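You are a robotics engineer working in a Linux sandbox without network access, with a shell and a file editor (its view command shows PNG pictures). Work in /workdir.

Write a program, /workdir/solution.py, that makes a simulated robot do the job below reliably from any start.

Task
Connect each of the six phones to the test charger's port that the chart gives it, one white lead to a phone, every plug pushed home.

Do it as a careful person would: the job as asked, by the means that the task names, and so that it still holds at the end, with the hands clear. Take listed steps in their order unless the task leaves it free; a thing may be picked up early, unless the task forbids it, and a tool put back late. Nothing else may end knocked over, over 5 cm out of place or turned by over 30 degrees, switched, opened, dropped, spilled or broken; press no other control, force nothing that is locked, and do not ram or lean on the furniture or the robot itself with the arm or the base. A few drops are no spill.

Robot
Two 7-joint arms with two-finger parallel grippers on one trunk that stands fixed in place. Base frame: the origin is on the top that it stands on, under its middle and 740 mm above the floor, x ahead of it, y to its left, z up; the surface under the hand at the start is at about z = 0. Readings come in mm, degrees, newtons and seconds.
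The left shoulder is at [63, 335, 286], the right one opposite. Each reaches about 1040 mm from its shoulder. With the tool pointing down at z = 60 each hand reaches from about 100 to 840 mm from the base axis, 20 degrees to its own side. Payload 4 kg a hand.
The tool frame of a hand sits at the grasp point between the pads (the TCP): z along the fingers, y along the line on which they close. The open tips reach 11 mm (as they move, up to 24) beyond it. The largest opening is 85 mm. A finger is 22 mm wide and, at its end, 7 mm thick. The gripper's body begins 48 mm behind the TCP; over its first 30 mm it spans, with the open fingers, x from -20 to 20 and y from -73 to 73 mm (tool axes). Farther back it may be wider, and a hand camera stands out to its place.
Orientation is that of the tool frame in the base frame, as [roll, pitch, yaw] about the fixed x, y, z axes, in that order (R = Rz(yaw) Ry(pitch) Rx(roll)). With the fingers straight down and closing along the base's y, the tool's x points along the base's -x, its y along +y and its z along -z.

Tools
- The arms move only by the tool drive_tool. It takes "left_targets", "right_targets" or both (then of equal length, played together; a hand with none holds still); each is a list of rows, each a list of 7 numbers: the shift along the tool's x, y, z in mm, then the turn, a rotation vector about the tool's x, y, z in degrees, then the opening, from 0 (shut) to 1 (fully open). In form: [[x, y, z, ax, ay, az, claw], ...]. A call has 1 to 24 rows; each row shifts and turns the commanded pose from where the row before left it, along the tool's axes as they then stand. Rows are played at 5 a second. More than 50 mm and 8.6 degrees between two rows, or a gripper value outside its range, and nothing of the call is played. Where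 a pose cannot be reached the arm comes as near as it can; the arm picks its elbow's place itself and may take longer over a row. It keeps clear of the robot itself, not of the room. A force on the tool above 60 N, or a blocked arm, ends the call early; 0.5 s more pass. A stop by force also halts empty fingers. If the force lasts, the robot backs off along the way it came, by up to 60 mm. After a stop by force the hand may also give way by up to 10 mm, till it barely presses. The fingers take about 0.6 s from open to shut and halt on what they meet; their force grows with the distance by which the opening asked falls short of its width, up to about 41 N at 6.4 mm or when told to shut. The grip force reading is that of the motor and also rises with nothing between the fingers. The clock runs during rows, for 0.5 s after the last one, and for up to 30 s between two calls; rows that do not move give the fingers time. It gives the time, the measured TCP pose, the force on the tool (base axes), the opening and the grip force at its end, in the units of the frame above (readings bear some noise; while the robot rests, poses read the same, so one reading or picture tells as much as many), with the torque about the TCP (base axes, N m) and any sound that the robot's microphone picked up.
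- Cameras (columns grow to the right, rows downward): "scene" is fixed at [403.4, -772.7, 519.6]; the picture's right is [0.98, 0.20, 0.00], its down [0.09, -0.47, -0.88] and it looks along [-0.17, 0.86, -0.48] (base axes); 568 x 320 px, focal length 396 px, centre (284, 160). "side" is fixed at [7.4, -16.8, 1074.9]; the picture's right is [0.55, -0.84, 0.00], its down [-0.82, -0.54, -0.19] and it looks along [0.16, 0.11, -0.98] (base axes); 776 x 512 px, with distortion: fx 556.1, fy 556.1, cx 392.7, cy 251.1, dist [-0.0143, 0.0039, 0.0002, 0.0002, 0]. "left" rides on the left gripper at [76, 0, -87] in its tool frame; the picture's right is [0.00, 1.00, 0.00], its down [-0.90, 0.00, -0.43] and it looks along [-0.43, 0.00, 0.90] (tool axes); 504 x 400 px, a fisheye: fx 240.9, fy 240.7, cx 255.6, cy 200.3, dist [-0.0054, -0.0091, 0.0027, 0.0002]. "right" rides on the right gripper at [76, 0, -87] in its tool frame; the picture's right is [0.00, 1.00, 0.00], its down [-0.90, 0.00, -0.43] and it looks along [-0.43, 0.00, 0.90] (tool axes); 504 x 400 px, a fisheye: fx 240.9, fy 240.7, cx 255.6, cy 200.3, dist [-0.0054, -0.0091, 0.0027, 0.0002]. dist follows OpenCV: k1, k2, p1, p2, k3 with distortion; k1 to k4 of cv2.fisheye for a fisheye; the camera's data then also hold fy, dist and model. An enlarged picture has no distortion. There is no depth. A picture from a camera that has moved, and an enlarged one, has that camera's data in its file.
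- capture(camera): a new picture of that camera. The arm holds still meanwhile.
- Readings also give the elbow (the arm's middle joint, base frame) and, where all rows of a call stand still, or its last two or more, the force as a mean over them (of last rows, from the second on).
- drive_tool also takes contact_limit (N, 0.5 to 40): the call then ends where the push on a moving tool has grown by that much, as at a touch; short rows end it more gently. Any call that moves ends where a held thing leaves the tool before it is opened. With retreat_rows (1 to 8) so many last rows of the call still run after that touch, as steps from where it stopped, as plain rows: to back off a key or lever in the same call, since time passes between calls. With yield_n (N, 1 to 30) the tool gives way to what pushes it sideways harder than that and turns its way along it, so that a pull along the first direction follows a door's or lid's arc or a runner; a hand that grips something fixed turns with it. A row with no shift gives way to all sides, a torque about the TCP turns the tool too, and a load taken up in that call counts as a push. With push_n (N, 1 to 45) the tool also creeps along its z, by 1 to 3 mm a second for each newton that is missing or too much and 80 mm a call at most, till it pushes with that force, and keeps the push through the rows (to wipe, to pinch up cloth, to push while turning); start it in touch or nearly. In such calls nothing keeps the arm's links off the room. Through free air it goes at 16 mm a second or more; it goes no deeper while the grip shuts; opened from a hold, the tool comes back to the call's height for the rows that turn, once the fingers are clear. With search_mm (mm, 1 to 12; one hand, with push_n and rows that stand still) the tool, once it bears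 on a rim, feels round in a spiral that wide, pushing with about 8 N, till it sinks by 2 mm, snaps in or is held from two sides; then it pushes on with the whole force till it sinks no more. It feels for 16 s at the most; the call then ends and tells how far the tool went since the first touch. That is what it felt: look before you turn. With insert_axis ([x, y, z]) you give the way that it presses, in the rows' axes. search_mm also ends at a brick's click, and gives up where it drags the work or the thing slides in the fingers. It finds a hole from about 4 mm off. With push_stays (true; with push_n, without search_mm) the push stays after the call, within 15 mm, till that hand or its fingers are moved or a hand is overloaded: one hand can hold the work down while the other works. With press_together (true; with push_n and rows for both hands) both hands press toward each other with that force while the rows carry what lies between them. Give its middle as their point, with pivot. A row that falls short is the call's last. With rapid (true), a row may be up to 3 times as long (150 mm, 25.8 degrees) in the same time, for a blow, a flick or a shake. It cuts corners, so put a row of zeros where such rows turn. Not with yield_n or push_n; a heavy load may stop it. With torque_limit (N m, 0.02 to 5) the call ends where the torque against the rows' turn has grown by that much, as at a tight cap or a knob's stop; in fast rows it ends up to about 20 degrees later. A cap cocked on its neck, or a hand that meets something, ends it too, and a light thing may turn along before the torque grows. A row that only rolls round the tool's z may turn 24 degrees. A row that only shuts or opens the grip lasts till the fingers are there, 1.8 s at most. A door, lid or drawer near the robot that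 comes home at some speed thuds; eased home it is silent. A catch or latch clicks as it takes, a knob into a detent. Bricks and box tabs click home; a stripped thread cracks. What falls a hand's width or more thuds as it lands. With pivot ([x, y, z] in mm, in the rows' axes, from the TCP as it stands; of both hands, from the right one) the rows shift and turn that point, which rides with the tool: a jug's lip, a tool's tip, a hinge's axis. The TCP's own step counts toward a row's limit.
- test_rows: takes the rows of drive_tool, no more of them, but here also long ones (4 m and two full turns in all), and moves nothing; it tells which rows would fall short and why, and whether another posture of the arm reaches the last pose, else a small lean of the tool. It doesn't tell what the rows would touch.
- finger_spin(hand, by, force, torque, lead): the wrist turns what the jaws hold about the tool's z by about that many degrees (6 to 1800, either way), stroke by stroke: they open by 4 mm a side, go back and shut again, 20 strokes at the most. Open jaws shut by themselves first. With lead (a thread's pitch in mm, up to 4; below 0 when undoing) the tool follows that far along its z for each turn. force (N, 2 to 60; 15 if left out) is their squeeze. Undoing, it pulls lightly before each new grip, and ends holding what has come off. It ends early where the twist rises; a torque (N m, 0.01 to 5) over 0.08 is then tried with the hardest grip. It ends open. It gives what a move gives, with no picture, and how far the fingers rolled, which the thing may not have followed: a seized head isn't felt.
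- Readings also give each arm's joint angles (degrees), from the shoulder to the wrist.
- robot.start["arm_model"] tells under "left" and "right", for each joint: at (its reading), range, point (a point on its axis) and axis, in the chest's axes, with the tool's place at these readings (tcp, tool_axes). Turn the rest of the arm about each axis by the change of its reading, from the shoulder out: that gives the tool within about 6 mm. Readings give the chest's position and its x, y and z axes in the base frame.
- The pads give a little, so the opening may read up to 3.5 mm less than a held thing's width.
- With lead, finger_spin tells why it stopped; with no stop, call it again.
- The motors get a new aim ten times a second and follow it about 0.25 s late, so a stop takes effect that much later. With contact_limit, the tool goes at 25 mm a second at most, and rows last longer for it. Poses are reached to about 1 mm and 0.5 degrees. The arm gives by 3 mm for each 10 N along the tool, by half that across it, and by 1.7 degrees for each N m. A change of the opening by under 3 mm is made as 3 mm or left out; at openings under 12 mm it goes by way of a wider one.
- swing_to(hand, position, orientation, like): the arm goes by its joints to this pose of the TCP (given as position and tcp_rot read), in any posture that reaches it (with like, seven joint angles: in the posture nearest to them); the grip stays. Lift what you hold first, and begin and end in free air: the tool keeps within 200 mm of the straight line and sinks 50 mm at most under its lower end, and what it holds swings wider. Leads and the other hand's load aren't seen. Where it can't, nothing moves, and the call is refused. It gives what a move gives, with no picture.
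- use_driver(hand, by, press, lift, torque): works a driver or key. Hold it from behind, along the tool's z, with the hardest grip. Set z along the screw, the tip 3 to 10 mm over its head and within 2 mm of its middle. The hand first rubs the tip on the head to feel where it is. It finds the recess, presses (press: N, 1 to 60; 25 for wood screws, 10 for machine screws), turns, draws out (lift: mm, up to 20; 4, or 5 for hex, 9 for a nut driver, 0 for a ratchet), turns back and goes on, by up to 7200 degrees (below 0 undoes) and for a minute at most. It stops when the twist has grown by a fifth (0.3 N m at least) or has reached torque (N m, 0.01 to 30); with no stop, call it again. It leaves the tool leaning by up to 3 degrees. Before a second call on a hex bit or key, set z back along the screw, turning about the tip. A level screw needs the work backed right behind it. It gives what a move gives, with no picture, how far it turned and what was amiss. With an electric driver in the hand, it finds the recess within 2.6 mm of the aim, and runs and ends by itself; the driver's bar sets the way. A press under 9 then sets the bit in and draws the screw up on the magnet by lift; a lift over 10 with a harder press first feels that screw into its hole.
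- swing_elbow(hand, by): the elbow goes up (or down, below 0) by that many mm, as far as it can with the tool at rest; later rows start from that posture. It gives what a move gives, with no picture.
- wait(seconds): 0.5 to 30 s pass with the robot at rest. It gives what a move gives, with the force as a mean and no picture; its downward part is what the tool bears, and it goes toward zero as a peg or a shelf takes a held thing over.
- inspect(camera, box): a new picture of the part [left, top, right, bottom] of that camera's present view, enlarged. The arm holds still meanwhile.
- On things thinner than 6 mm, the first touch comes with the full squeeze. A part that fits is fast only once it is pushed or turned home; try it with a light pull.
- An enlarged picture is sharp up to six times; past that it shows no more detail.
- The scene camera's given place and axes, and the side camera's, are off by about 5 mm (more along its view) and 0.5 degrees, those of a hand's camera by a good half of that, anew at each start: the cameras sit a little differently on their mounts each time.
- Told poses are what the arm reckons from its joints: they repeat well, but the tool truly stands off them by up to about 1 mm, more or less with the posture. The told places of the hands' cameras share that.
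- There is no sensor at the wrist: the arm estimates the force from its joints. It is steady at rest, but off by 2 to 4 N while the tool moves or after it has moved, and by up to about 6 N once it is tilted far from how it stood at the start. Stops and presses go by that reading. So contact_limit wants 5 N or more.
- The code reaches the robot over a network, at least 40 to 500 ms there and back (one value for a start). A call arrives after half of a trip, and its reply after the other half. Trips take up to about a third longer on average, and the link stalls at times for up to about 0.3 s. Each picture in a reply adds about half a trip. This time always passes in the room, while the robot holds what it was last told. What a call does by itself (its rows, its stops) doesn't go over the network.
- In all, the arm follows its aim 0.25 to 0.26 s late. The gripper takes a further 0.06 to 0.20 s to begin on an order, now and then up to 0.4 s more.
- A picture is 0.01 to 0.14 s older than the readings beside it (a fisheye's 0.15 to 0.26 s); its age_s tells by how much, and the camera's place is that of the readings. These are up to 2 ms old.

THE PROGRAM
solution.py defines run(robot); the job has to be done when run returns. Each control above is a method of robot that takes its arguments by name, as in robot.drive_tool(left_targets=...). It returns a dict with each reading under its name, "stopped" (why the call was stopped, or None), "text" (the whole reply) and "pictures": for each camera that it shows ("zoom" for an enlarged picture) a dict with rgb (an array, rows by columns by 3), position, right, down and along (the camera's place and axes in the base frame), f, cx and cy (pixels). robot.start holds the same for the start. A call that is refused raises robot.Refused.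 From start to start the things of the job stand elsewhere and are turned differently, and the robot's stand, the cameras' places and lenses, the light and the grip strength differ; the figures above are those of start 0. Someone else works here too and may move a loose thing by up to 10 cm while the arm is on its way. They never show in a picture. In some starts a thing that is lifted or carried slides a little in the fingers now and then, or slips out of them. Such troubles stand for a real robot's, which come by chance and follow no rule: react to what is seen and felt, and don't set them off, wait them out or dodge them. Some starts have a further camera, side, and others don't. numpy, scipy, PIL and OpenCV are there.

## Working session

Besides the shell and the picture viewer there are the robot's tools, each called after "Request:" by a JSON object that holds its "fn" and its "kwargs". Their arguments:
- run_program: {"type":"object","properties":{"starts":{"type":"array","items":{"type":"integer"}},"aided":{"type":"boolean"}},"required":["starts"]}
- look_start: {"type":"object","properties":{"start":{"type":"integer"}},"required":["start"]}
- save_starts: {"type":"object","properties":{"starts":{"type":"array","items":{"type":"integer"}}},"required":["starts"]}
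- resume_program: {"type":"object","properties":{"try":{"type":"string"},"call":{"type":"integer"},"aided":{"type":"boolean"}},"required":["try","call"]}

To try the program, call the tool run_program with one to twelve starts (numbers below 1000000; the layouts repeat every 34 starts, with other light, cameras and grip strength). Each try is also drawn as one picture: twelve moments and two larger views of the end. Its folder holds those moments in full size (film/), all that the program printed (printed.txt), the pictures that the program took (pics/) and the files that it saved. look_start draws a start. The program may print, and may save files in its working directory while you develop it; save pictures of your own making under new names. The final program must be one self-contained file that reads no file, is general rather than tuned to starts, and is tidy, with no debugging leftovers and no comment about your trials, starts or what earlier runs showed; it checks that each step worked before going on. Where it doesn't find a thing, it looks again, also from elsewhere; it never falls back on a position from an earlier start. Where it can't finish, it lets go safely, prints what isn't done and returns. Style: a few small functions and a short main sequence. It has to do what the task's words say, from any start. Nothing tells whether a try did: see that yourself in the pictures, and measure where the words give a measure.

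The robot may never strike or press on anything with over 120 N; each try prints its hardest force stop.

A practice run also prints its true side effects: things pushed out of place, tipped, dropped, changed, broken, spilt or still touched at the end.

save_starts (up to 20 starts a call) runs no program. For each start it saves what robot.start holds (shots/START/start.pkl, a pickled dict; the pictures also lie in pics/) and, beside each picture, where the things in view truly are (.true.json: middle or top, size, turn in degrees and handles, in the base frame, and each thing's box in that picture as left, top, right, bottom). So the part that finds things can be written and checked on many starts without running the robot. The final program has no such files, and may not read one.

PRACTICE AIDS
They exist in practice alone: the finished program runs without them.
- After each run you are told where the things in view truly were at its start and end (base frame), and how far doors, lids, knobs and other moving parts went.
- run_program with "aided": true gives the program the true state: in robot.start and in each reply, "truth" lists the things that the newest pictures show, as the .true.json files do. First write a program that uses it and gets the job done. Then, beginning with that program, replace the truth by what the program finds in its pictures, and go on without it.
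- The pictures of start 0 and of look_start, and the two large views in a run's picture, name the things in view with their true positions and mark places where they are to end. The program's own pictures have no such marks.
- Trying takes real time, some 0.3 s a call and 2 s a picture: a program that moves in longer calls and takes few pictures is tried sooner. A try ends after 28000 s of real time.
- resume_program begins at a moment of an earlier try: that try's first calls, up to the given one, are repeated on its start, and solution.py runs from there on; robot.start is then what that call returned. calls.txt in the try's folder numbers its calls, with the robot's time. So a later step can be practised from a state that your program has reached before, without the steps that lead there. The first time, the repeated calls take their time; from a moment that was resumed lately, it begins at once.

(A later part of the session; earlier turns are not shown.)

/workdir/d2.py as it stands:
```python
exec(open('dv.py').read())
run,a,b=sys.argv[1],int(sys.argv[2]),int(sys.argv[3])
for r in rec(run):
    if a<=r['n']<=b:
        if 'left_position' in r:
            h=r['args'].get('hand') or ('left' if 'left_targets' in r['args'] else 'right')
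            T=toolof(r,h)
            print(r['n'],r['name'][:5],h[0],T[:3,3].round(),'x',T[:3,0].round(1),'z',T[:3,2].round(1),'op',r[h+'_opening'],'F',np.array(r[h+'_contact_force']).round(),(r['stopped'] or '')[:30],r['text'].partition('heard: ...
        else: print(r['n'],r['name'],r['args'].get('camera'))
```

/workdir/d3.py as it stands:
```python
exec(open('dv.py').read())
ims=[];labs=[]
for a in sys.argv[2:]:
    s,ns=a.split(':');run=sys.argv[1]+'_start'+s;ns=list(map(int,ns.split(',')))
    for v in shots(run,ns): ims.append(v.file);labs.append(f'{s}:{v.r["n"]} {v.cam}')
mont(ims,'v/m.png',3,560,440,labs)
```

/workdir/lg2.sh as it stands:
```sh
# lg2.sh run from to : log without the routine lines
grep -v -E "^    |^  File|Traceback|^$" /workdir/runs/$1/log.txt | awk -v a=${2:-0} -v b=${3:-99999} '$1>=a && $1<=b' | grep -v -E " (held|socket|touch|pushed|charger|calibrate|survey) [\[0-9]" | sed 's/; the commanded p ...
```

Request:
{"fn": "run_program", "kwargs": {"starts": [0,2,3,5,7,10,11,17,25,13,19,31], "aided": true}}

```text
start 0: the program ran to its end; ended at 1394 s after 629 calls; force stops 0; side effects: none; picture: runs/027_start0/film.png
truly, at the start (base frame, mm): white charging lead middle [184.0, 283.0, 2.0]; charging lead plug middle [154.0, 182.0, 4.0], turned -16.0 degrees; charging lead plug middle [194.0, 170.0, 4.0], turned -16.0 degrees; white charging lead middle [239.0, 362.0, 2.0]; charging lead plug middle [210.0, 256.0, 4.0], turned -4.0 degrees; charging lead plug middle [252.0, 252.0, 4.0], turned -4.0 degrees; white charging lead middle [379.0, 320.0, 2.0]; charging lead plug middle [306.0, 240.0, 4.0], turned -34.0 degrees; charging lead plug middle [341.0, 216.0, 4.0], turned -34.0 degrees; white charging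 lead middle [82.0, -174.0, 2.0]; charging lead plug middle [97.0, -65.0, 4.0], turned -19.0 degrees; charging lead plug middle [136.0, -79.0, 4.0], turned -19.0 degrees; white charging lead middle [217.0, -187.0, 2.0]; charging lead plug middle [185.0, -81.0, 4.0], turned 6.0 degrees; charging lead plug middle [227.0, -77.0, 4.0], turned 6.0 degrees; white charging lead middle [315.0, -290.0, 2.0]
truly, at the end (base frame, mm): white charging lead middle [347.0, 199.0, 114.0]; charging lead plug middle [333.0, 88.0, 51.0], turned -89.0 degrees; charging lead plug middle [417.0, 245.0, 159.0], turned 90.0 degrees; white charging lead middle [404.0, 0.0, 154.0]; charging lead plug middle [417.0, 85.0, 159.0], turned 93.0 degrees; charging lead plug middle [331.0, 4.0, 51.0], turned -91.0 degrees; white charging lead middle [369.0, 205.0, 116.0]; charging lead plug middle [334.0, 130.0, 51.0], turned -89.0 degrees; charging lead plug middle [417.0, 165.0, 159.0], turned 88.0 degrees; white charging lead middle [387.0, -76.0, 110.0]; charging lead plug middle [417.0, -155.0, 159.0], turned -92.0 degrees; charging lead plug middle [331.0, -38.0, 51.0], turned 89.0 degrees; white charging lead middle [365.0, -16.0, 136.0]; charging lead plug middle [417.0, -75.0, 159.0], turned -93.0 degrees; charging lead plug middle [329.0, -81.0, 52.0], turned 89.0 degrees; white charging lead middle [374.0, -30.0, 121.0]

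start 2: the program ran to its end; ended at 2645 s after 980 calls; force stops 0; side effects: none; picture: runs/027_start2/film.png
truly, at the start (base frame, mm): white charging lead middle [63.0, 153.0, 2.0]; charging lead plug middle [89.0, 46.0, 4.0], turned 25.0 degrees; charging lead plug middle [127.0, 64.0, 4.0], turned 25.0 degrees; white charging lead middle [266.0, 251.0, 2.0]; charging lead plug middle [223.0, 147.0, 4.0], turned -12.0 degrees; charging lead plug middle [264.0, 143.0, 4.0], turned -9.0 degrees; white charging lead middle [331.0, 276.0, 2.0]; charging lead plug middle [309.0, 171.0, 4.0], turned 1.0 degrees; charging lead plug middle [350.0, 167.0, 4.0], turned 5.0 degrees; white charging lead middle [167.0, -179.0, 3.0]; charging lead plug middle [92.0, -98.0, 4.0], turned 32.0 degrees; charging lead plug middle [128.0, -75.0, 4.0], turned 31.0 degrees; white charging lead middle [213.0, -222.0, 3.0]; charging lead plug middle [188.0, -115.0, 4.0], turned 3.0 degrees; charging lead plug middle [230.0, -113.0, 4.0], turned 3.0 degrees; white charging lead middle [418.0, -300.0, 2.0]
truly, at the end (base frame, mm): white charging lead middle [423.0, 34.0, 131.0]; charging lead plug middle [354.0, -4.0, 51.0], turned -87.0 degrees; charging lead plug middle [467.0, -45.0, 159.0], turned 89.0 degrees; white charging lead middle [426.0, 87.0, 164.0]; charging lead plug middle [467.0, 195.0, 159.0], turned 93.0 degrees; charging lead plug middle [354.0, 38.0, 51.0], turned -90.0 degrees; white charging lead middle [405.0, 154.0, 122.0]; charging lead plug middle [354.0, 80.0, 51.0], turned -87.0 degrees; charging lead plug middle [467.0, 115.0, 160.0], turned 88.0 degrees; white charging lead middle [394.0, -70.0, 126.0]; charging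 lead plug middle [356.0, -130.0, 51.0], turned -89.0 degrees; charging lead plug middle [467.0, -125.0, 159.0], turned -92.0 degrees; white charging lead middle [427.0, -112.0, 102.0]; charging lead plug middle [355.0, -88.0, 51.0], turned -88.0 degrees; charging lead plug middle [467.0, -205.0, 159.0], turned 90.0 degrees; white charging lead middle [390.0, 47.0, 122.0]

start 3: the program ran to its end; ended at 1802 s after 653 calls; force stops 0; side effects: none; picture: runs/027_start3/film.png
truly, at the start (base frame, mm): white charging lead middle [101.0, 597.0, 2.0]; charging lead plug middle [131.0, 491.0, 4.0], turned 27.0 degrees; charging lead plug middle [169.0, 510.0, 4.0], turned 27.0 degrees; white charging lead middle [246.0, 672.0, 2.0]; charging lead plug middle [189.0, 578.0, 4.0], turned -21.0 degrees; charging lead plug middle [228.0, 563.0, 4.0], turned -21.0 degrees; white charging lead middle [344.0, 715.0, 2.0]; charging lead plug middle [386.0, 613.0, 4.0], turned 33.0 degrees; charging lead plug middle [421.0, 636.0, 4.0], turned 33.0 degrees; white charging lead middle [76.0, 140.0, 2.0]; charging lead plug middle [126.0, 239.0, 4.0], turned -38.0 degrees; charging lead plug middle [159.0, 213.0, 4.0], turned -38.0 degrees; white charging lead middle [251.0, 88.0, 2.0]; charging lead plug middle [268.0, 197.0, 4.0], turned -20.0 degrees; charging lead plug middle [307.0, 183.0, 4.0], turned -20.0 degrees; white charging lead middle [393.0, 84.0, 2.0]
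truly, at the end (base frame, mm): white charging lead middle [433.0, 452.0, 109.0]; charging lead plug middle [376.0, 380.0, 51.0], turned -81.0 degrees; charging lead plug middle [467.0, 436.0, 159.0], turned 89.0 degrees; white charging lead middle [372.0, 544.0, 171.0]; charging lead plug middle [467.0, 595.0, 159.0], turned 91.0 degrees; charging lead plug middle [359.0, 463.0, 52.0], turned -79.0 degrees; white charging lead middle [414.0, 569.0, 123.0]; charging lead plug middle [351.0, 504.0, 51.0], turned -78.0 degrees; charging lead plug middle [467.0, 515.0, 159.0], turned 89.0 degrees; white charging lead middle [408.0, 233.0, 108.0]; charging lead plug middle [384.0, 338.0, 51.0], turned 100.0 degrees; charging lead plug middle [467.0, 195.0, 159.0], turned -90.0 degrees; white charging lead middle [435.0, 346.0, 131.0]; charging lead plug middle [467.0, 275.0, 159.0], turned -93.0 degrees; charging lead plug middle [392.0, 297.0, 51.0], turned 101.0 degrees; white charging lead middle [409.0, 422.0, 113.0]

start 5: the program ran to its end; ended at 1636 s after 702 calls; force stops 0; side effects: none; picture: runs/027_start5/film.png
truly, at the start (base frame, mm): white charging lead middle [226.0, 240.0, 3.0]; charging lead plug middle [210.0, 144.0, 4.0], turned -19.0 degrees; charging lead plug middle [250.0, 130.0, 4.0], turned -19.0 degrees; white charging lead middle [172.0, 313.0, 2.0]; charging lead plug middle [168.0, 203.0, 4.0], turned 9.0 degrees; charging lead plug middle [210.0, 210.0, 4.0], turned 9.0 degrees; white charging lead middle [275.0, 326.0, 2.0]; charging lead plug middle [287.0, 216.0, 4.0], turned 18.0 degrees; charging lead plug middle [327.0, 229.0, 4.0], turned 18.0 degrees; white charging lead middle [44.0,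 -187.0, 2.0]; charging lead plug middle [83.0, -84.0, 4.0], turned -31.0 degrees; charging lead plug middle [119.0, -106.0, 4.0], turned -31.0 degrees; white charging lead middle [224.0, -204.0, 2.0]; charging lead plug middle [198.0, -97.0, 4.0], turned 3.0 degrees; charging lead plug middle [240.0, -95.0, 4.0], turned 3.0 degrees; white charging lead middle [394.0, -271.0, 2.0]
truly, at the end (base frame, mm): white charging lead middle [393.0, 172.0, 109.0]; charging lead plug middle [417.0, 245.0, 159.0], turned 91.0 degrees; charging lead plug middle [341.0, 102.0, 51.0], turned -96.0 degrees; white charging lead middle [389.0, 215.0, 118.0]; charging lead plug middle [346.0, 146.0, 52.0], turned -93.0 degrees; charging lead plug middle [417.0, 165.0, 160.0], turned 87.0 degrees; white charging lead middle [397.0, 1.0, 152.0]; charging lead plug middle [418.0, 85.0, 159.0], turned 93.0 degrees; charging lead plug middle [333.0, 19.0, 51.0], turned -96.0 degrees; white charging lead middle [390.0, -61.0, 116.0]; charging lead plug middle [417.0, -155.0, 159.0], turned -92.0 degrees; charging lead plug middle [329.0, -23.0, 51.0], turned 85.0 degrees; white charging lead middle [355.0, -17.0, 117.0]; charging lead plug middle [416.0, -75.0, 159.0], turned -92.0 degrees; charging lead plug middle [324.0, -65.0, 51.0], turned 85.0 degrees; white charging lead middle [383.0, 82.0, 112.0]

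start 7: the program ran to its end; ended at 1585 s after 614 calls; force stops 0; side effects: none; picture: runs/027_start7/film.png
truly, at the start (base frame, mm): white charging lead middle [184.0, 178.0, 2.0]; charging lead plug middle [116.0, 91.0, 4.0], turned -27.0 degrees; charging lead plug middle [154.0, 72.0, 4.0], turned -27.0 degrees; white charging lead middle [285.0, 164.0, 4.0]; charging lead plug middle [226.0, 69.0, 4.0], turned 11.0 degrees; charging lead plug middle [267.0, 77.0, 4.0], turned 11.0 degrees; white charging lead middle [337.0, 237.0, 2.0]; charging lead plug middle [253.0, 165.0, 4.0], turned -38.0 degrees; charging lead plug middle [286.0, 139.0, 4.0], turned -39.0 degrees; white charging lead middle [224.0, -227.0, 2.0]; charging lead plug middle [191.0, -122.0, 4.0], turned 7.0 degrees; charging lead plug middle [233.0, -117.0, 4.0], turned 7.0 degrees; white charging lead middle [319.0, -232.0, 2.0]; charging lead plug middle [283.0, -128.0, 4.0], turned 8.0 degrees; charging lead plug middle [324.0, -122.0, 4.0], turned 8.0 degrees; white charging lead middle [405.0, -316.0, 2.0]
truly, at the end (base frame, mm): white charging lead middle [396.0, 159.0, 116.0]; charging lead plug middle [387.0, 48.0, 51.0], turned -85.0 degrees; charging lead plug middle [467.0, 195.0, 159.0], turned 90.0 degrees; white charging lead middle [400.0, 49.0, 100.0]; charging lead plug middle [467.0, 35.0, 159.0], turned 90.0 degrees; charging lead plug middle [391.0, -36.0, 51.0], turned 94.0 degrees; white charging lead middle [422.0, 162.0, 122.0]; charging lead plug middle [385.0, 90.0, 51.0], turned -85.0 degrees; charging lead plug middle [467.0, 115.0, 159.0], turned 88.0 degrees; white charging lead middle [437.0, -66.0, 111.0]; charging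 lead plug middle [467.0, -125.0, 159.0], turned -92.0 degrees; charging lead plug middle [395.0, -120.0, 52.0], turned 93.0 degrees; white charging lead middle [444.0, -122.0, 110.0]; charging lead plug middle [467.0, -205.0, 159.0], turned -92.0 degrees; charging lead plug middle [393.0, -78.0, 51.0], turned 93.0 degrees; white charging lead middle [432.0, 27.0, 118.0]

start 10: the program ran to its end; ended at 1732 s after 632 calls; force stops 0; side effects: none; picture: runs/027_start10/film.png
truly, at the start (base frame, mm): white charging lead middle [204.0, 332.0, 2.0]; charging lead plug middle [185.0, 224.0, 4.0], turned 1.0 degrees; charging lead plug middle [227.0, 224.0, 4.0], turned 1.0 degrees; white charging lead middle [322.0, 395.0, 2.0]; charging lead plug middle [272.0, 296.0, 4.0], turned -15.0 degrees; charging lead plug middle [313.0, 285.0, 4.0], turned -15.0 degrees; white charging lead middle [408.0, 401.0, 2.0]; charging lead plug middle [376.0, 296.0, 4.0], turned -6.0 degrees; charging lead plug middle [418.0, 292.0, 4.0], turned -6.0 degrees; white charging lead middle [95.0, -113.0, 2.0]; charging lead plug middle [92.0, -2.0, 4.0], turned -9.0 degrees; charging lead plug middle [133.0, -9.0, 4.0], turned -9.0 degrees; white charging lead middle [282.0, -85.0, 2.0]; charging lead plug middle [219.0, 3.0, 4.0], turned 29.0 degrees; charging lead plug middle [256.0, 24.0, 4.0], turned 29.0 degrees; white charging lead middle [354.0, -246.0, 3.0]
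truly, at the end (base frame, mm): white charging lead middle [425.0, 136.0, 151.0]; charging lead plug middle [384.0, 96.0, 51.0], turned -91.0 degrees; charging lead plug middle [467.0, 55.0, 159.0], turned 87.0 degrees; white charging lead middle [446.0, 194.0, 164.0]; charging lead plug middle [467.0, 295.0, 159.0], turned 93.0 degrees; charging lead plug middle [386.0, 138.0, 51.0], turned -93.0 degrees; white charging lead middle [436.0, 136.0, 139.0]; charging lead plug middle [467.0, 215.0, 159.0], turned 93.0 degrees; charging lead plug middle [388.0, 180.0, 51.0], turned -95.0 degrees; white charging lead middle [394.0, -84.0, 119.0]; charging lead plug middle [380.0, 12.0, 51.0], turned 87.0 degrees; charging lead plug middle [467.0, -105.0, 159.0], turned -89.0 degrees; white charging lead middle [423.0, -86.0, 133.0]; charging lead plug middle [378.0, -30.0, 51.0], turned 87.0 degrees; charging lead plug middle [467.0, -25.0, 159.0], turned -87.0 degrees; white charging lead middle [397.0, 141.0, 114.0]

start 11: the program ran to its end; ended at 1838 s after 656 calls; force stops 0; side effects: none; picture: runs/027_start11/film.png
truly, at the start (base frame, mm): white charging lead middle [123.0, 542.0, 2.0]; charging lead plug middle [118.0, 432.0, 4.0], turned 8.0 degrees; charging lead plug middle [159.0, 439.0, 4.0], turned 8.0 degrees; white charging lead middle [221.0, 515.0, 2.0]; charging lead plug middle [201.0, 407.0, 4.0], turned 0.0 degrees; charging lead plug middle [243.0, 407.0, 4.0], turned 0.0 degrees; white charging lead middle [427.0, 613.0, 2.0]; charging lead plug middle [372.0, 518.0, 4.0], turned -19.0 degrees; charging lead plug middle [411.0, 504.0, 4.0], turned -19.0 degrees; white charging lead middle [284.0, -54.0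, 3.0]; charging lead plug middle [261.0, 47.0, 4.0], turned 0.0 degrees; charging lead plug middle [303.0, 46.0, 4.0], turned 0.0 degrees; white charging lead middle [222.0, 29.0, 2.0]; charging lead plug middle [190.0, 135.0, 4.0], turned 6.0 degrees; charging lead plug middle [232.0, 139.0, 4.0], turned 6.0 degrees; white charging lead middle [389.0, -44.0, 2.0]
truly, at the end (base frame, mm): white charging lead middle [389.0, 364.0, 114.0]; charging lead plug middle [354.0, 288.0, 51.0], turned -91.0 degrees; charging lead plug middle [467.0, 335.0, 159.0], turned 90.0 degrees; white charging lead middle [425.0, 394.0, 165.0]; charging lead plug middle [467.0, 495.0, 159.0], turned 93.0 degrees; charging lead plug middle [356.0, 372.0, 51.0], turned -92.0 degrees; white charging lead middle [420.0, 359.0, 125.0]; charging lead plug middle [467.0, 415.0, 159.0], turned 93.0 degrees; charging lead plug middle [356.0, 414.0, 51.0], turned -90.0 degrees; white charging lead middle [412.0, 135.0, 108.0]; charging lead plug middle [353.0, 204.0, 51.0], turned 88.0 degrees; charging lead plug middle [467.0, 175.0, 159.0], turned -88.0 degrees; white charging lead middle [427.0, 200.0, 129.0]; charging lead plug middle [467.0, 95.0, 159.0], turned -92.0 degrees; charging lead plug middle [354.0, 246.0, 51.0], turned 89.0 degrees; white charging lead middle [424.0, 339.0, 119.0]

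start 17: the program ran to its end; ended at 1429 s after 672 calls; force stops 0; side effects: none; picture: runs/027_start17/film.png
truly, at the start (base frame, mm): white charging lead middle [214.0, 265.0, 2.0]; charging lead plug middle [196.0, 159.0, 4.0], turned 4.0 degrees; charging lead plug middle [237.0, 156.0, 4.0], turned 0.0 degrees; white charging lead middle [206.0, 370.0, 3.0]; charging lead plug middle [224.0, 261.0, 4.0], turned 22.0 degrees; charging lead plug middle [265.0, 276.0, 4.0], turned 21.0 degrees; white charging lead middle [354.0, 312.0, 2.0]; charging lead plug middle [296.0, 219.0, 4.0], turned -21.0 degrees; charging lead plug middle [335.0, 204.0, 4.0], turned -21.0 degrees; white charging lead middle [96.0, -193.0, 3.0]; charging lead plug middle [139.0, -88.0, 4.0], turned -34.0 degrees; charging lead plug middle [175.0, -118.0, 4.0], turned -30.0 degrees; white charging lead middle [173.0, -113.0, 2.0]; charging lead plug middle [197.0, -8.0, 4.0], turned -26.0 degrees; charging lead plug middle [237.0, -21.0, 4.0], turned -23.0 degrees; white charging lead middle [353.0, -278.0, 2.0]
truly, at the end (base frame, mm): white charging lead middle [389.0, -1.0, 150.0]; charging lead plug middle [417.0, 85.0, 159.0], turned 93.0 degrees; charging lead plug middle [312.0, 6.0, 51.0], turned -91.0 degrees; white charging lead middle [367.0, 138.0, 174.0]; charging lead plug middle [417.0, 245.0, 159.0], turned 93.0 degrees; charging lead plug middle [312.0, 90.0, 51.0], turned -92.0 degrees; white charging lead middle [366.0, 205.0, 116.0]; charging lead plug middle [313.0, 132.0, 51.0], turned -89.0 degrees; charging lead plug middle [417.0, 165.0, 159.0], turned 88.0 degrees; white charging lead middle [365.0, -29.0, 120.0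]; charging lead plug middle [312.0, 48.0, 51.0], turned 88.0 degrees; charging lead plug middle [417.0, 5.0, 160.0], turned -87.0 degrees; white charging lead middle [380.0, -72.0, 113.0]; charging lead plug middle [417.0, -155.0, 159.0], turned -93.0 degrees; charging lead plug middle [312.0, -36.0, 51.0], turned 89.0 degrees; white charging lead middle [342.0, -26.0, 114.0]

start 25: the program ran to its end; ended at 1518 s after 626 calls; force stops 0; side effects: none; picture: runs/027_start25/film.png
truly, at the start (base frame, mm): white charging lead middle [81.0, 610.0, 2.0]; charging lead plug middle [92.0, 501.0, 4.0], turned 17.0 degrees; charging lead plug middle [132.0, 513.0, 4.0], turned 17.0 degrees; white charging lead middle [287.0, 578.0, 2.0]; charging lead plug middle [226.0, 487.0, 4.0], turned -23.0 degrees; charging lead plug middle [264.0, 470.0, 4.0], turned -23.0 degrees; white charging lead middle [321.0, 704.0, 3.0]; charging lead plug middle [301.0, 597.0, 4.0], turned 0.0 degrees; charging lead plug middle [343.0, 596.0, 4.0], turned 0.0 degrees; white charging lead middle [222.0, 55.0, 3.0]; charging lead plug middle [201.0, 161.0, 4.0], turned -6.0 degrees; charging lead plug middle [243.0, 157.0, 4.0], turned -6.0 degrees; white charging lead middle [208.0, 173.0, 2.0]; charging lead plug middle [181.0, 280.0, 4.0], turned 3.0 degrees; charging lead plug middle [223.0, 282.0, 4.0], turned 3.0 degrees; white charging lead middle [338.0, 82.0, 2.0]
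truly, at the end (base frame, mm): white charging lead middle [404.0, 462.0, 113.0]; charging lead plug middle [365.0, 381.0, 51.0], turned -104.0 degrees; charging lead plug middle [467.0, 435.0, 159.0], turned 89.0 degrees; white charging lead middle [415.0, 572.0, 106.0]; charging lead plug middle [386.0, 464.0, 51.0], turned -103.0 degrees; charging lead plug middle [467.0, 595.0, 159.0], turned 91.0 degrees; white charging lead middle [438.0, 570.0, 123.0]; charging lead plug middle [397.0, 504.0, 51.0], turned -102.0 degrees; charging lead plug middle [467.0, 515.0, 159.0], turned 88.0 degrees; white charging lead middle [388.0, 225.0, 111.0]; charging lead plug middle [355.0, 340.0, 52.0], turned 75.0 degrees; charging lead plug middle [467.0, 195.0, 159.0], turned -90.0 degrees; white charging lead middle [419.0, 339.0, 124.0]; charging lead plug middle [467.0, 275.0, 159.0], turned -92.0 degrees; charging lead plug middle [343.0, 301.0, 51.0], turned 77.0 degrees; white charging lead middle [415.0, 339.0, 111.0]

start 13: the program ran to its end; ended at 1578 s after 669 calls; force stops 1, the hardest at 60 N; side effects: none; picture: runs/027_start13/film.png
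truly, at the start (base frame, mm): white charging lead middle [222.0, 432.0, 2.0]; charging lead plug middle [187.0, 327.0, 4.0], turned -7.0 degrees; charging lead plug middle [229.0, 322.0, 4.0], turned -7.0 degrees; white charging lead middle [360.0, 512.0, 3.0]; charging lead plug middle [287.0, 429.0, 4.0], turned -30.0 degrees; charging lead plug middle [323.0, 409.0, 4.0], turned -29.0 degrees; white charging lead middle [419.0, 540.0, 3.0]; charging lead plug middle [381.0, 438.0, 4.0], turned -11.0 degrees; charging lead plug middle [414.0, 430.0, 4.0], turned -12.0 degrees; white charging lead middle [140.0, -121.0, 2.0]; charging lead plug middle [188.0, -22.0, 4.0], turned -37.0 degrees; charging lead plug middle [222.0, -47.0, 4.0], turned -37.0 degrees; white charging lead middle [265.0, -7.0, 3.0]; charging lead plug middle [201.0, 84.0, 4.0], turned 24.0 degrees; charging lead plug middle [240.0, 100.0, 4.0], turned 24.0 degrees; white charging lead middle [308.0, -107.0, 2.0]
truly, at the end (base frame, mm): white charging lead middle [393.0, 358.0, 116.0]; charging lead plug middle [380.0, 242.0, 51.0], turned -83.0 degrees; charging lead plug middle [467.0, 395.0, 159.0], turned 90.0 degrees; white charging lead middle [423.0, 361.0, 117.0]; charging lead plug middle [375.0, 285.0, 51.0], turned -82.0 degrees; charging lead plug middle [467.0, 315.0, 159.0], turned 89.0 degrees; white charging lead middle [421.0, 73.0, 107.0]; charging lead plug middle [394.0, 117.0, 51.0], turned -84.0 degrees; charging lead plug middle [464.0, -5.0, 159.0], turned 90.0 degrees; white charging lead middle [435.0, 236.0, 143.0]; charging lead plug middle [467.0, 155.0, 159.0], turned -93.0 degrees; charging lead plug middle [384.0, 200.0, 51.0], turned 97.0 degrees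; white charging lead middle [443.0, 134.0, 128.0]; charging lead plug middle [467.0, 75.0, 160.0], turned -93.0 degrees; charging lead plug middle [398.0, 75.0, 51.0], turned 96.0 degrees; white charging lead middle [470.0, 157.0, 127.0]

start 19: the program ran to its end; ended at 2467 s after 854 calls; force stops 0; side effects: none; picture: runs/027_start19/film.png
truly, at the start (base frame, mm): white charging lead middle [241.0, 167.0, 3.0]; charging lead plug middle [276.0, 61.0, 4.0], turned 30.0 degrees; charging lead plug middle [312.0, 84.0, 4.0], turned 27.0 degrees; white charging lead middle [262.0, 209.0, 4.0]; charging lead plug middle [180.0, 138.0, 4.0], turned -37.0 degrees; charging lead plug middle [211.0, 109.0, 4.0], turned -38.0 degrees; white charging lead middle [301.0, 272.0, 3.0]; charging lead plug middle [308.0, 161.0, 4.0], turned 12.0 degrees; charging lead plug middle [344.0, 173.0, 4.0], turned 14.0 degrees; white charging lead middle [227.0, -264.0, 3.0]; charging lead plug middle [171.0, -165.0, 4.0], turned 23.0 degrees; charging lead plug middle [211.0, -160.0, 4.0], turned 26.0 degrees; white charging lead middle [230.0, -191.0, 14.0]; charging lead plug middle [213.0, -85.0, 7.0], turned -145.0 degrees; charging lead plug middle [255.0, -86.0, 7.0], turned 124.0 degrees; white charging lead middle [436.0, -316.0, 2.0]
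truly, at the end (base frame, mm): white charging lead middle [469.0, -48.0, 149.0]; charging lead plug middle [469.0, 35.0, 159.0], turned 93.0 degrees; charging lead plug middle [397.0, -66.0, 55.0], turned -86.0 degrees; white charging lead middle [398.0, 137.0, 116.0]; charging lead plug middle [390.0, 16.0, 54.0], turned -83.0 degrees; charging lead plug middle [467.0, 195.0, 159.0], turned 90.0 degrees; white charging lead middle [413.0, 142.0, 118.0]; charging lead plug middle [386.0, 58.0, 54.0], turned -83.0 degrees; charging lead plug middle [466.0, 115.0, 159.0], turned 87.0 degrees; white charging lead middle [478.0, -248.0, 65.0]; charging lead plug middle [405.0, -156.0, 56.0], turned 96.0 degrees; charging lead plug middle [513.0, -241.0, 10.0], turned -38.0 degrees; white charging lead middle [443.0, 23.0, 119.0]; charging lead plug middle [393.0, -26.0, 54.0], turned -85.0 degrees; charging lead plug middle [467.0, -44.0, 160.0], turned -91.0 degrees; white charging lead middle [447.0, -146.0, 100.0]

start 31: the program ran to its end; ended at 1520 s after 611 calls; force stops 0; side effects: none; picture: runs/027_start31/film.png
truly, at the start (base frame, mm): white charging lead middle [149.0, 166.0, 2.0]; charging lead plug middle [143.0, 56.0, 4.0], turned 8.0 degrees; charging lead plug middle [184.0, 61.0, 4.0], turned 8.0 degrees; white charging lead middle [214.0, 212.0, 2.0]; charging lead plug middle [238.0, 105.0, 4.0], turned 24.0 degrees; charging lead plug middle [277.0, 122.0, 4.0], turned 24.0 degrees; white charging lead middle [410.0, 323.0, 2.0]; charging lead plug middle [344.0, 235.0, 4.0], turned -26.0 degrees; charging lead plug middle [382.0, 217.0, 4.0], turned -26.0 degrees; white charging lead middle [148.0, -236.0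, 2.0]; charging lead plug middle [95.0, -139.0, 4.0], turned 18.0 degrees; charging lead plug middle [135.0, -126.0, 4.0], turned 18.0 degrees; white charging lead middle [282.0, -233.0, 2.0]; charging lead plug middle [202.0, -156.0, 4.0], turned 36.0 degrees; charging lead plug middle [237.0, -133.0, 4.0], turned 34.0 degrees; white charging lead middle [391.0, -327.0, 2.0]
truly, at the end (base frame, mm): white charging lead middle [401.0, 58.0, 121.0]; charging lead plug middle [383.0, -26.0, 51.0], turned -86.0 degrees; charging lead plug middle [467.0, 35.0, 159.0], turned 89.0 degrees; white charging lead middle [437.0, 94.0, 169.0]; charging lead plug middle [467.0, 195.0, 159.0], turned 93.0 degrees; charging lead plug middle [379.0, 59.0, 51.0], turned -88.0 degrees; white charging lead middle [426.0, 170.0, 124.0]; charging lead plug middle [377.0, 102.0, 52.0], turned -86.0 degrees; charging lead plug middle [469.0, 115.0, 159.0], turned 87.0 degrees; white charging lead middle [414.0, -129.0, 107.0]; charging lead plug middle [467.0, -205.0, 159.0], turned -90.0 degrees; charging lead plug middle [386.0, -67.0, 51.0], turned 93.0 degrees; white charging lead middle [433.0, -172.0, 123.0]; charging lead plug middle [388.0, -110.0, 51.0], turned 93.0 degrees; charging lead plug middle [467.0, -125.0, 159.0], turned -87.0 degrees; white charging lead middle [429.0, 43.0, 133.0]
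```

```bash
cd /workdir && for s in 0 2 3 5 7 10 11 17 25 13 19 31; do echo "== $s"; grep -E "TROUBLE|pop|FINISHED|GIVING|caught|drag|BUNCH|closed on cord.*\[[1-9]|Error" runs/027_start$s/log.txt | sed 's/; the commanded.*//' | cut -c1-150; done
```

```text
== 0
302   693 BUNCH trouble the left arm has no way to [  76. -199.  164.]
311   715 BUNCH [0.00] [283.7 -37.3 257.1] [158.1 -70.6 105.0]
597  1346 TROUBLE 5 plug_charger the plug did not go home
621  1394 FINISHED (2 2 2 2 2 2) 0
== 2
312   739 BUNCH [0.00] [188.5 -85.5 257.6] [271.1 -185.8 122.1]
529  1272 TROUBLE 5 take_lead the right hand did not get the plug
551  1347 TROUBLE 5 take_lead it no longer lies there
593  1485 TROUBLE 5 take_lead the cord was missed
627  1592 TROUBLE 5 take_lead the right hand did not get the plug
656  1731 TROUBLE 5 take_lead it no longer lies there
685  1834 TROUBLE 5 take_lead it no longer lies there
727  1967 TROUBLE 5 take_lead the cord was missed
750  2037 TROUBLE 5 take_lead the right hand did not get the plug
793  2178 TROUBLE 5 take_lead the cord was missed
816  2247 TROUBLE 5 take_lead the right hand did not get the plug
851  2373 closed on cord 14 [2.8]
851  2373 drag ([180.3 -165.1 20.3] (250 left -12 0 0 0)) 8
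931  2554 TROUBLE 5 plug_phone the plug did not go home
979  2645 FINISHED (2 2 2 2 2 2) 0
== 3
233   630 drag ([117.8 660.2 -63.3] (250 left -12 0 0 0)) 8
353   965 BUNCH [0.00] [185.7 302.2 257.2] [83.6 221.7 80.0]
361   985 BUNCH [0.00] [211.1 245.6 257.1] [164.6 367.0 50.2]
370  1008 BUNCH [0.00] [177.0 282.4 257.8] [170.7 152.6 80.3]
562  1550 TROUBLE 5 take_lead the right hand did not get the plug
653  1801 FINISHED (2 2 2 2 2 2) 0
== 5
204   520 drag ([136.3 167.0 -70.9] (0 right 14 0 0 0)) 8
312   806 BUNCH [0.00] [233.9 -63.9 257.3] [140.5 -154.4 81.8]
323   836 BUNCH trouble the left arm has no way to [  35. -214.  164.]
388   987 TROUBLE 3 plug_phone the socket was not seen
398   998 TROUBLE 3 plug_phone the socket was not seen
415  1015 TROUBLE 3 plug_phone the plug did not go home
582  1379 TROUBLE 6 plug_charger the plug did not go home
695  1636 FINISHED (2 2 2 2 2 2) 0
== 7
291   789 BUNCH [0.00] [192.1 32.3 257.6] [217.6 159.8 93.1]
308   851 BUNCH [0.00] [263.2 -199.9 258.0] [158.4 -122.9 111.8]
590  1530 TROUBLE 5 plug_charger the plug did not go home
613  1585 FINISHED (2 2 2 2 2 2) 0
== 10
264   690 TROUBLE 3 plug_charger the plug did not go home
305   814 BUNCH [0.00] [195.8 -53.1 260.9] [195.6 -183.1 106.3]
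313   834 BUNCH [0.00] [241.0 34.3 257.1] [277.5 159.1 93.6]
323   864 BUNCH [0.00] [179.0 57.5 257.1] [54.3 94.2 124.2]
536  1468 drag ([182.3 40.8 78.9] (0 right 14 0 0 0)) 8
631  1731 FINISHED (2 2 2 2 2 2) 0
== 11
130   353 drag ([200.4 255.3 -90.0] (0 right 14 0 0 0)) 8
151   441 drag ([209.6 537.2 -81.1] (250 left -12 0 0 0)) 8
259   739 drag ([157.9 625.3 -37.1] (250 left -12 0 0 0)) 8
381  1087 BUNCH [0.00] [226.4 204.7 257.9] [262.9 80.0 71.4]
390  1117 BUNCH [0.00] [196.3 78.9 257.2] [244.6 -41.8 102.5]
656  1838 FINISHED (2 2 2 2 2 2) 0
== 17
150   337 TROUBLE 2 plug_phone the plug did not go home
303   679 BUNCH [2.3] [286.6 66.6 257.4] [159.7 94.6 88.0]
313   707 BUNCH [0.00] [177.9 153.2 257.1] [68.2 222.9 53.4]
327   746 BUNCH trouble the left arm has no way to [  84. -214.  164.]
414   930 TROUBLE 3 plug_charger the plug did not go home
503  1118 TROUBLE 6 plug_phone the plug did not go home
637  1379 TROUBLE 5 plug_charger the plug did not go home
663  1429 FINISHED (2 2 2 2 2 2) 0
== 25
232   570 drag ([132.5 662.8 -72.7] (250 left -12 180 0 0)) 8
353   884 BUNCH [1.6] [218.5 164.7 257.9] [278.1 49.2 109.5]
360   898 BUNCH [0.00] [265.8 145.7 257.9] [153.7 211.4 75.3]
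367   915 BUNCH [1.9] [171.7 134.1 257.0] [161.0 4.5 122.8]
626  1518 FINISHED (2 2 2 2 2 2) 0
== 13
301   702 BUNCH [0.00] [211.4 -24.7 257.2] [110.0 -106.0 61.3]
387   889 TROUBLE 3 plug_charger the plug did not go home
426   990 TROUBLE 6 take_lead stopped in row 3 (right hand): the force on the tool passed its limit at 60 N (the readings are from after the stop)
549  1322 closed on cord 21 [2.1]
549  1322 drag ([228.1 91.2 45.7] (0 right 14 0 0 0)) 220
644  1527 TROUBLE 5 plug_charger the plug did not go home
669  1578 FINISHED (2 2 2 2 2 2) 0
== 19
483  1144 TROUBLE 5 take_lead it no longer lies there
505  1221 TROUBLE 5 take_lead it no longer lies there
532  1328 TROUBLE 5 take_lead it no longer lies there
561  1447 TROUBLE 5 take_lead it no longer lies there
589  1575 TROUBLE 5 take_lead it no longer lies there
617  1680 TROUBLE 5 take_lead it no longer lies there
645  1796 TROUBLE 5 take_lead it no longer lies there
672  1931 TROUBLE 5 take_lead it no longer lies there
713  2054 TROUBLE 5 take_lead the cord was missed
716  2062   ! swing_to None heard: pop, thud, thud
753  2201 closed on cord 0 [2.4]
753  2201 drag ([275.1 -170.7 95.7] (0 right 14 0 0 0)) 8
854  2467 FINISHED (2 2 2 2 2 2) 1
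== 31
280   719 BUNCH [0.00] [171.8 -158.0 258.1] [221.9 -38.1 118.0]
293   758 BUNCH trouble the left arm has no way to [ 161. -268.  164.]
601  1520 FINISHED (2 2 2 2 2 2) 0
```

```bash
cd /workdir && bash lg2.sh 027_start19 455 760 200 | grep -v -e "---"; python3 d2.py 027_start19 695 717
```

```text
457 1049 ! heard: snap
478 1127 plugs 4 ([395.0 -216.0 137.0] [389.0 -234.0 133.0])
482 1139 pick [389.5 -233.8 133.1] () (0 right 14 0 0 0)
483 1144 TROUBLE 5 take_lead it no longer lies there
499 1194 plugs 4 ([395.0 -215.0 138.0])
504 1215 pick [394.9 -215.3 138.4] () (250 left -12 0 0 0)
505 1221 TROUBLE 5 take_lead it no longer lies there
526 1292 plugs 6 ([395.0 -216.0 138.0] [390.0 -234.0 133.0])
531 1326 pick [405.8 -254.2 130.1] () (900.00 right 0 180.00 0.00 0.00)
532 1328 TROUBLE 5 take_lead it no longer lies there
554 1418 plugs 6 ([395.0 -216.0 138.0] [390.0 -234.0 133.0])
560 1441 pick [389.7 -233.8 133.1] () (0 right 14 0 0 0)
561 1447 TROUBLE 5 take_lead it no longer lies there
583 1530 plugs 6 ([396.0 -215.0 138.0] [390.0 -233.0 133.0])
588 1572 pick [433.9 -374.6 111.8] () (960.00 right 0 180.00 -20.00 0.00)
589 1575 TROUBLE 5 take_lead it no longer lies there
611 1654 plugs 6 ([395.0 -215.0 138.0])
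616 1673 pick [395.1 -215.5 138.0] () (0 right 14 0 0 0)
617 1680 TROUBLE 5 take_lead it no longer lies there
639 1760 plugs 6 ([396.0 -215.0 138.0] [390.0 -233.0 133.0])
644 1794 pick [426.0 -353.7 110.6] () (900.00 right 0 180.00 0.00 0.00)
645 1796 TROUBLE 5 take_lead it no longer lies there
667 1902 plugs 6 ([395.0 -215.0 138.0])
671 1925 pick [395.3 -214.9 138.0] () (250 left -12 0 0 0)
672 1931 TROUBLE 5 take_lead it no longer lies there
693 2000 plugs 6 ([396.0 -215.0 138.0] [390.0 -233.0 133.0])
699 2034 pick [404.7 -253.7 128.8] ([403.5 -247.3 129.2]) (900.00 right 0 0.00 0.00 0.00) [-0.00 0.00 0.00]
702 2040 closed on cord 21 [0.00]
705 2043 closed on cord 14 [0.00]
708 2047 closed on cord 7 [0.00]
711 2050 closed on cord 0 [0.00]
713 2054 TROUBLE 5 take_lead the cord was missed
716 2062 ! swing_to None heard: pop, thud, thud
735 2139 plugs 6 ()
741 2185 pick [453.3 -324.5 118.3] ([425.1 -320.7 95.7]) (1030.00 right 0 180.00 -20.00 -35.00) [-0.00 0.00 0.00]
744 2190 closed on cord 21 [0.00]
747 2194 closed on cord 14 [0.00]
750 2198 closed on cord 7 [0.00]
753 2201 closed on cord 0 [2.4]
753 2201 drag ([275.1 -170.7 95.7] (0 right 14 0 0 0)) 8
695 swing l [520. 335. 521.] x [ 0.7 -0.   0.7] z [ 0.7 -0.  -0.7] op 85.1 F [ 3. -1.  0.]  
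696 drive r [ 420. -335.  420.] x [0.9 0.  0.3] z [ 0.3  0.  -0.9] op 33.6 F [ 3. -1. -2.]  
697 swing r [ 404. -254.  164.] x [ 0.6 -0.8  0. ] z [ 0. -0. -1.] op 33.6 F [ 2.  0. -2.]  
698 drive r [ 405. -253.   84.] x [ 0.6 -0.8 -0. ] z [-0.  0. -1.] op 33.6 F [ 2.  1. -1.]  
699 capture right
700 drive r [ 405. -253.   85.] x [ 0.6 -0.8 -0. ] z [-0.  0. -1.] op 18.4 F [ 2.  1. -1.]  
701 drive r [ 402. -248.   45.] x [ 0.6 -0.8  0. ] z [-0. -0. -1.] op 18.4 F [ 3. -0. -2.]  
702 drive r [ 403. -248.   45.] x [ 0.6 -0.8  0. ] z [-0. -0. -1.] op 0.0 F [ 3. -1. -2.]  
703 drive r [ 403. -248.   45.] x [ 0.6 -0.8  0. ] z [-0. -0. -1.] op 18.9 F [ 3. -1. -2.]  
704 drive r [ 404. -247.   39.] x [ 0.6 -0.8  0. ] z [-0. -0. -1.] op 18.9 F [ 2.  0. -2.]  
705 drive r [ 403. -247.   39.] x [ 0.6 -0.8  0. ] z [-0. -0. -1.] op 0.0 F [ 2.  0. -2.]  
706 drive r [ 403. -247.   39.] x [ 0.6 -0.8  0. ] z [-0. -0. -1.] op 18.9 F [ 1.  0. -2.]  
707 drive r [ 404. -247.   31.] x [ 0.6 -0.8 -0. ] z [ 0.  0. -1.] op 18.9 F [ 1.  0. -2.]  
708 drive r [ 404. -247.   31.] x [ 0.6 -0.8 -0. ] z [ 0.  0. -1.] op 0.0 F [ 1.  0. -2.]  
709 drive r [ 404. -247.   31.] x [ 0.6 -0.8 -0. ] z [ 0.  0. -1.] op 18.9 F [ 1.  0. -2.]  
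710 drive r [ 404. -247.   27.] x [ 0.6 -0.8  0. ] z [ 0. -0. -1.] op 18.9 F [1. 0. 5.]  
711 drive r [ 406. -247.   28.] x [ 0.6 -0.8  0. ] z [ 0.  0. -1.] op 0.0 F [2. 0. 6.]  
712 drive r [ 406. -247.   28.] x [ 0.6 -0.8  0. ] z [ 0.  0. -1.] op 33.9 F [-0. -1. -1.]  
713 drive r [ 404. -247.  125.] x [ 0.6 -0.8 -0. ] z [ 0.  0. -1.] op 33.9 F [ 2. -1. -2.]  
714 wait r [ 404. -247.  124.] x [ 0.6 -0.8  0. ] z [ 0.  0. -1.] op 33.9 F [ 2. -1. -2.]  
715 drive l [520. 335. 520.] x [ 0.7 -0.   0.7] z [ 0.7 -0.  -0.7] op 34.4 F [ 3. -1.  0.]  
716 swing r [ 420. -335.  420.] x [0.9 0.  0.3] z [ 0.3 -0.  -0.9] op 33.9 F [ 2. -0. -2.]  pop, thud,
717 swing l [280. 184. 260.] x [1. 0. 0.] z [ 0. -0. -1.] op 34.4 F [ 2. -2.  2.]  
```

```bash
cd /workdir && bash lg2.sh 027_start2 500 875 200 | grep -v -e "---"; python3 d3.py 027 2:525,550,578,623,684,711,846 19:482,531,560,588,699
```

```text
500 1180 ! heard: snap
519 1244 plugs 3 ([266.0 -124.0 223.0] [304.0 -30.0 230.0])
524 1262 pick [266.0 -124.4 222.9] ([263.5 -127.7 211.8]) (0 right 14 0 0 0) [-0.00 -0.00 0.00]
527 1270 closed right [14.7]
529 1272 TROUBLE 5 take_lead the right hand did not get the plug
544 1319 plugs 3 ([265.0 -124.0 222.0] [305.0 -30.0 230.0])
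550 1344 pick [304.5 -30.5 230.4] () (1075.00 left 0 180.00 -35.00 35.00)
551 1347 TROUBLE 5 take_lead it no longer lies there
574 1424 plugs 6 ([265.0 -124.0 222.0] [304.0 -30.0 230.0])
579 1464 pick [281.9 -108.7 40.3] ([293.1 -119.2 24.5]) (1075.00 left 0 0.00 -35.00 35.00) [0.00 0.00 0.00]
582 1470 closed on cord 21 [0.00]
585 1474 closed on cord 14 [0.00]
588 1478 closed on cord 7 [0.00]
591 1481 closed on cord 0 [0.00]
593 1485 TROUBLE 5 take_lead the cord was missed
616 1566 plugs 6 ([268.0 -125.0 242.0] [305.0 -30.0 232.0])
622 1583 pick [268.2 -124.9 242.0] ([265.6 -128.5 239.8]) (0 right 14 0 0 0) [-0.00 -0.00 0.00]
625 1590 closed right [14.5]
627 1592 TROUBLE 5 take_lead the right hand did not get the plug
650 1688 plugs 6 ([267.0 -123.0 241.0] [305.0 -29.0 231.0])
655 1727 pick [291.6 -84.2 49.3] () (1075.00 left 0 0.00 -35.00 35.00)
656 1731 TROUBLE 5 take_lead it no longer lies there
679 1816 plugs 6 ([267.0 -124.0 241.0] [305.0 -29.0 232.0])
684 1830 pick [304.9 -29.0 232.2] () (1075.00 left 0 180.00 -35.00 35.00)
685 1834 TROUBLE 5 take_lead it no longer lies there
708 1908 plugs 6 ([267.0 -124.0 242.0] [305.0 -29.0 232.0])
713 1948 pick [295.3 -79.4 43.8] ([289.2 -102.7 46.8]) (1075.00 left 0 0.00 -35.00 35.00) [0.00 0.00 0.00]
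716 1953 closed on cord 21 [0.00]
719 1957 closed on cord 14 [0.00]
722 1961 closed on cord 7 [0.00]
725 1964 closed on cord 0 [0.00]
727 1967 TROUBLE 5 take_lead the cord was missed
741 2012 plugs 3 ([251.0 -113.0 234.0])
745 2027 pick [250.9 -112.7 233.6] ([249.2 -105.7 234.9]) (0 right 14 0 0 0) [-0.00 -0.00 0.00]
748 2035 closed right [14.0]
750 2037 TROUBLE 5 take_lead the right hand did not get the plug
774 2116 plugs 6 ([249.0 -112.0 232.0])
779 2157 pick [258.4 -100.2 52.4] ([260.0 -96.2 53.1]) (1075.00 left 0 0.00 -35.00 35.00) [0.00 0.00 0.00]
782 2163 closed on cord 21 [0.00]
785 2166 closed on cord 14 [0.00]
788 2170 closed on cord 7 [0.00]
791 2174 closed on cord 0 [0.00]
793 2178 TROUBLE 5 take_lead the cord was missed
807 2223 plugs 3 ([233.0 -90.0 204.0])
811 2238 pick [232.7 -89.5 203.8] ([231.6 -83.9 202.4]) (0 right 14 0 0 0) [-0.00 -0.00 0.00]
814 2245 closed right [14.7]
816 2247 TROUBLE 5 take_lead the right hand did not get the plug
840 2325 plugs 6 ([234.0 -89.0 203.0])
845 2364 pick [272.4 -66.2 28.5] ([280.3 -65.1 20.3]) (1005.00 left 0 0.00 -35.00 0.00) [0.00 0.00 0.00]
848 2369 closed on cord 21 [0.00]
851 2373 closed on cord 14 [2.8]
851 2373 drag ([180.3 -165.1 20.3] (250 left -12 0 0 0)) 8
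865 2414 plugs 3 ([301.0 -45.0 149.0] [202.0 -120.0 196.0] [301.0 -28.0 233.0])
870 2436 pick [201.7 -119.6 196.2] ([201.1 -119.5 196.7]) (250 left -12 180 0 0) [-0.00 -0.00 0.00]
873 2440 closed left [13.1]
```

```bash
cd /workdir && python3 d3.py 027 2:524,550,579,622,684,713,845 19:531,588,644,699,741
```

```text
(no output)
```

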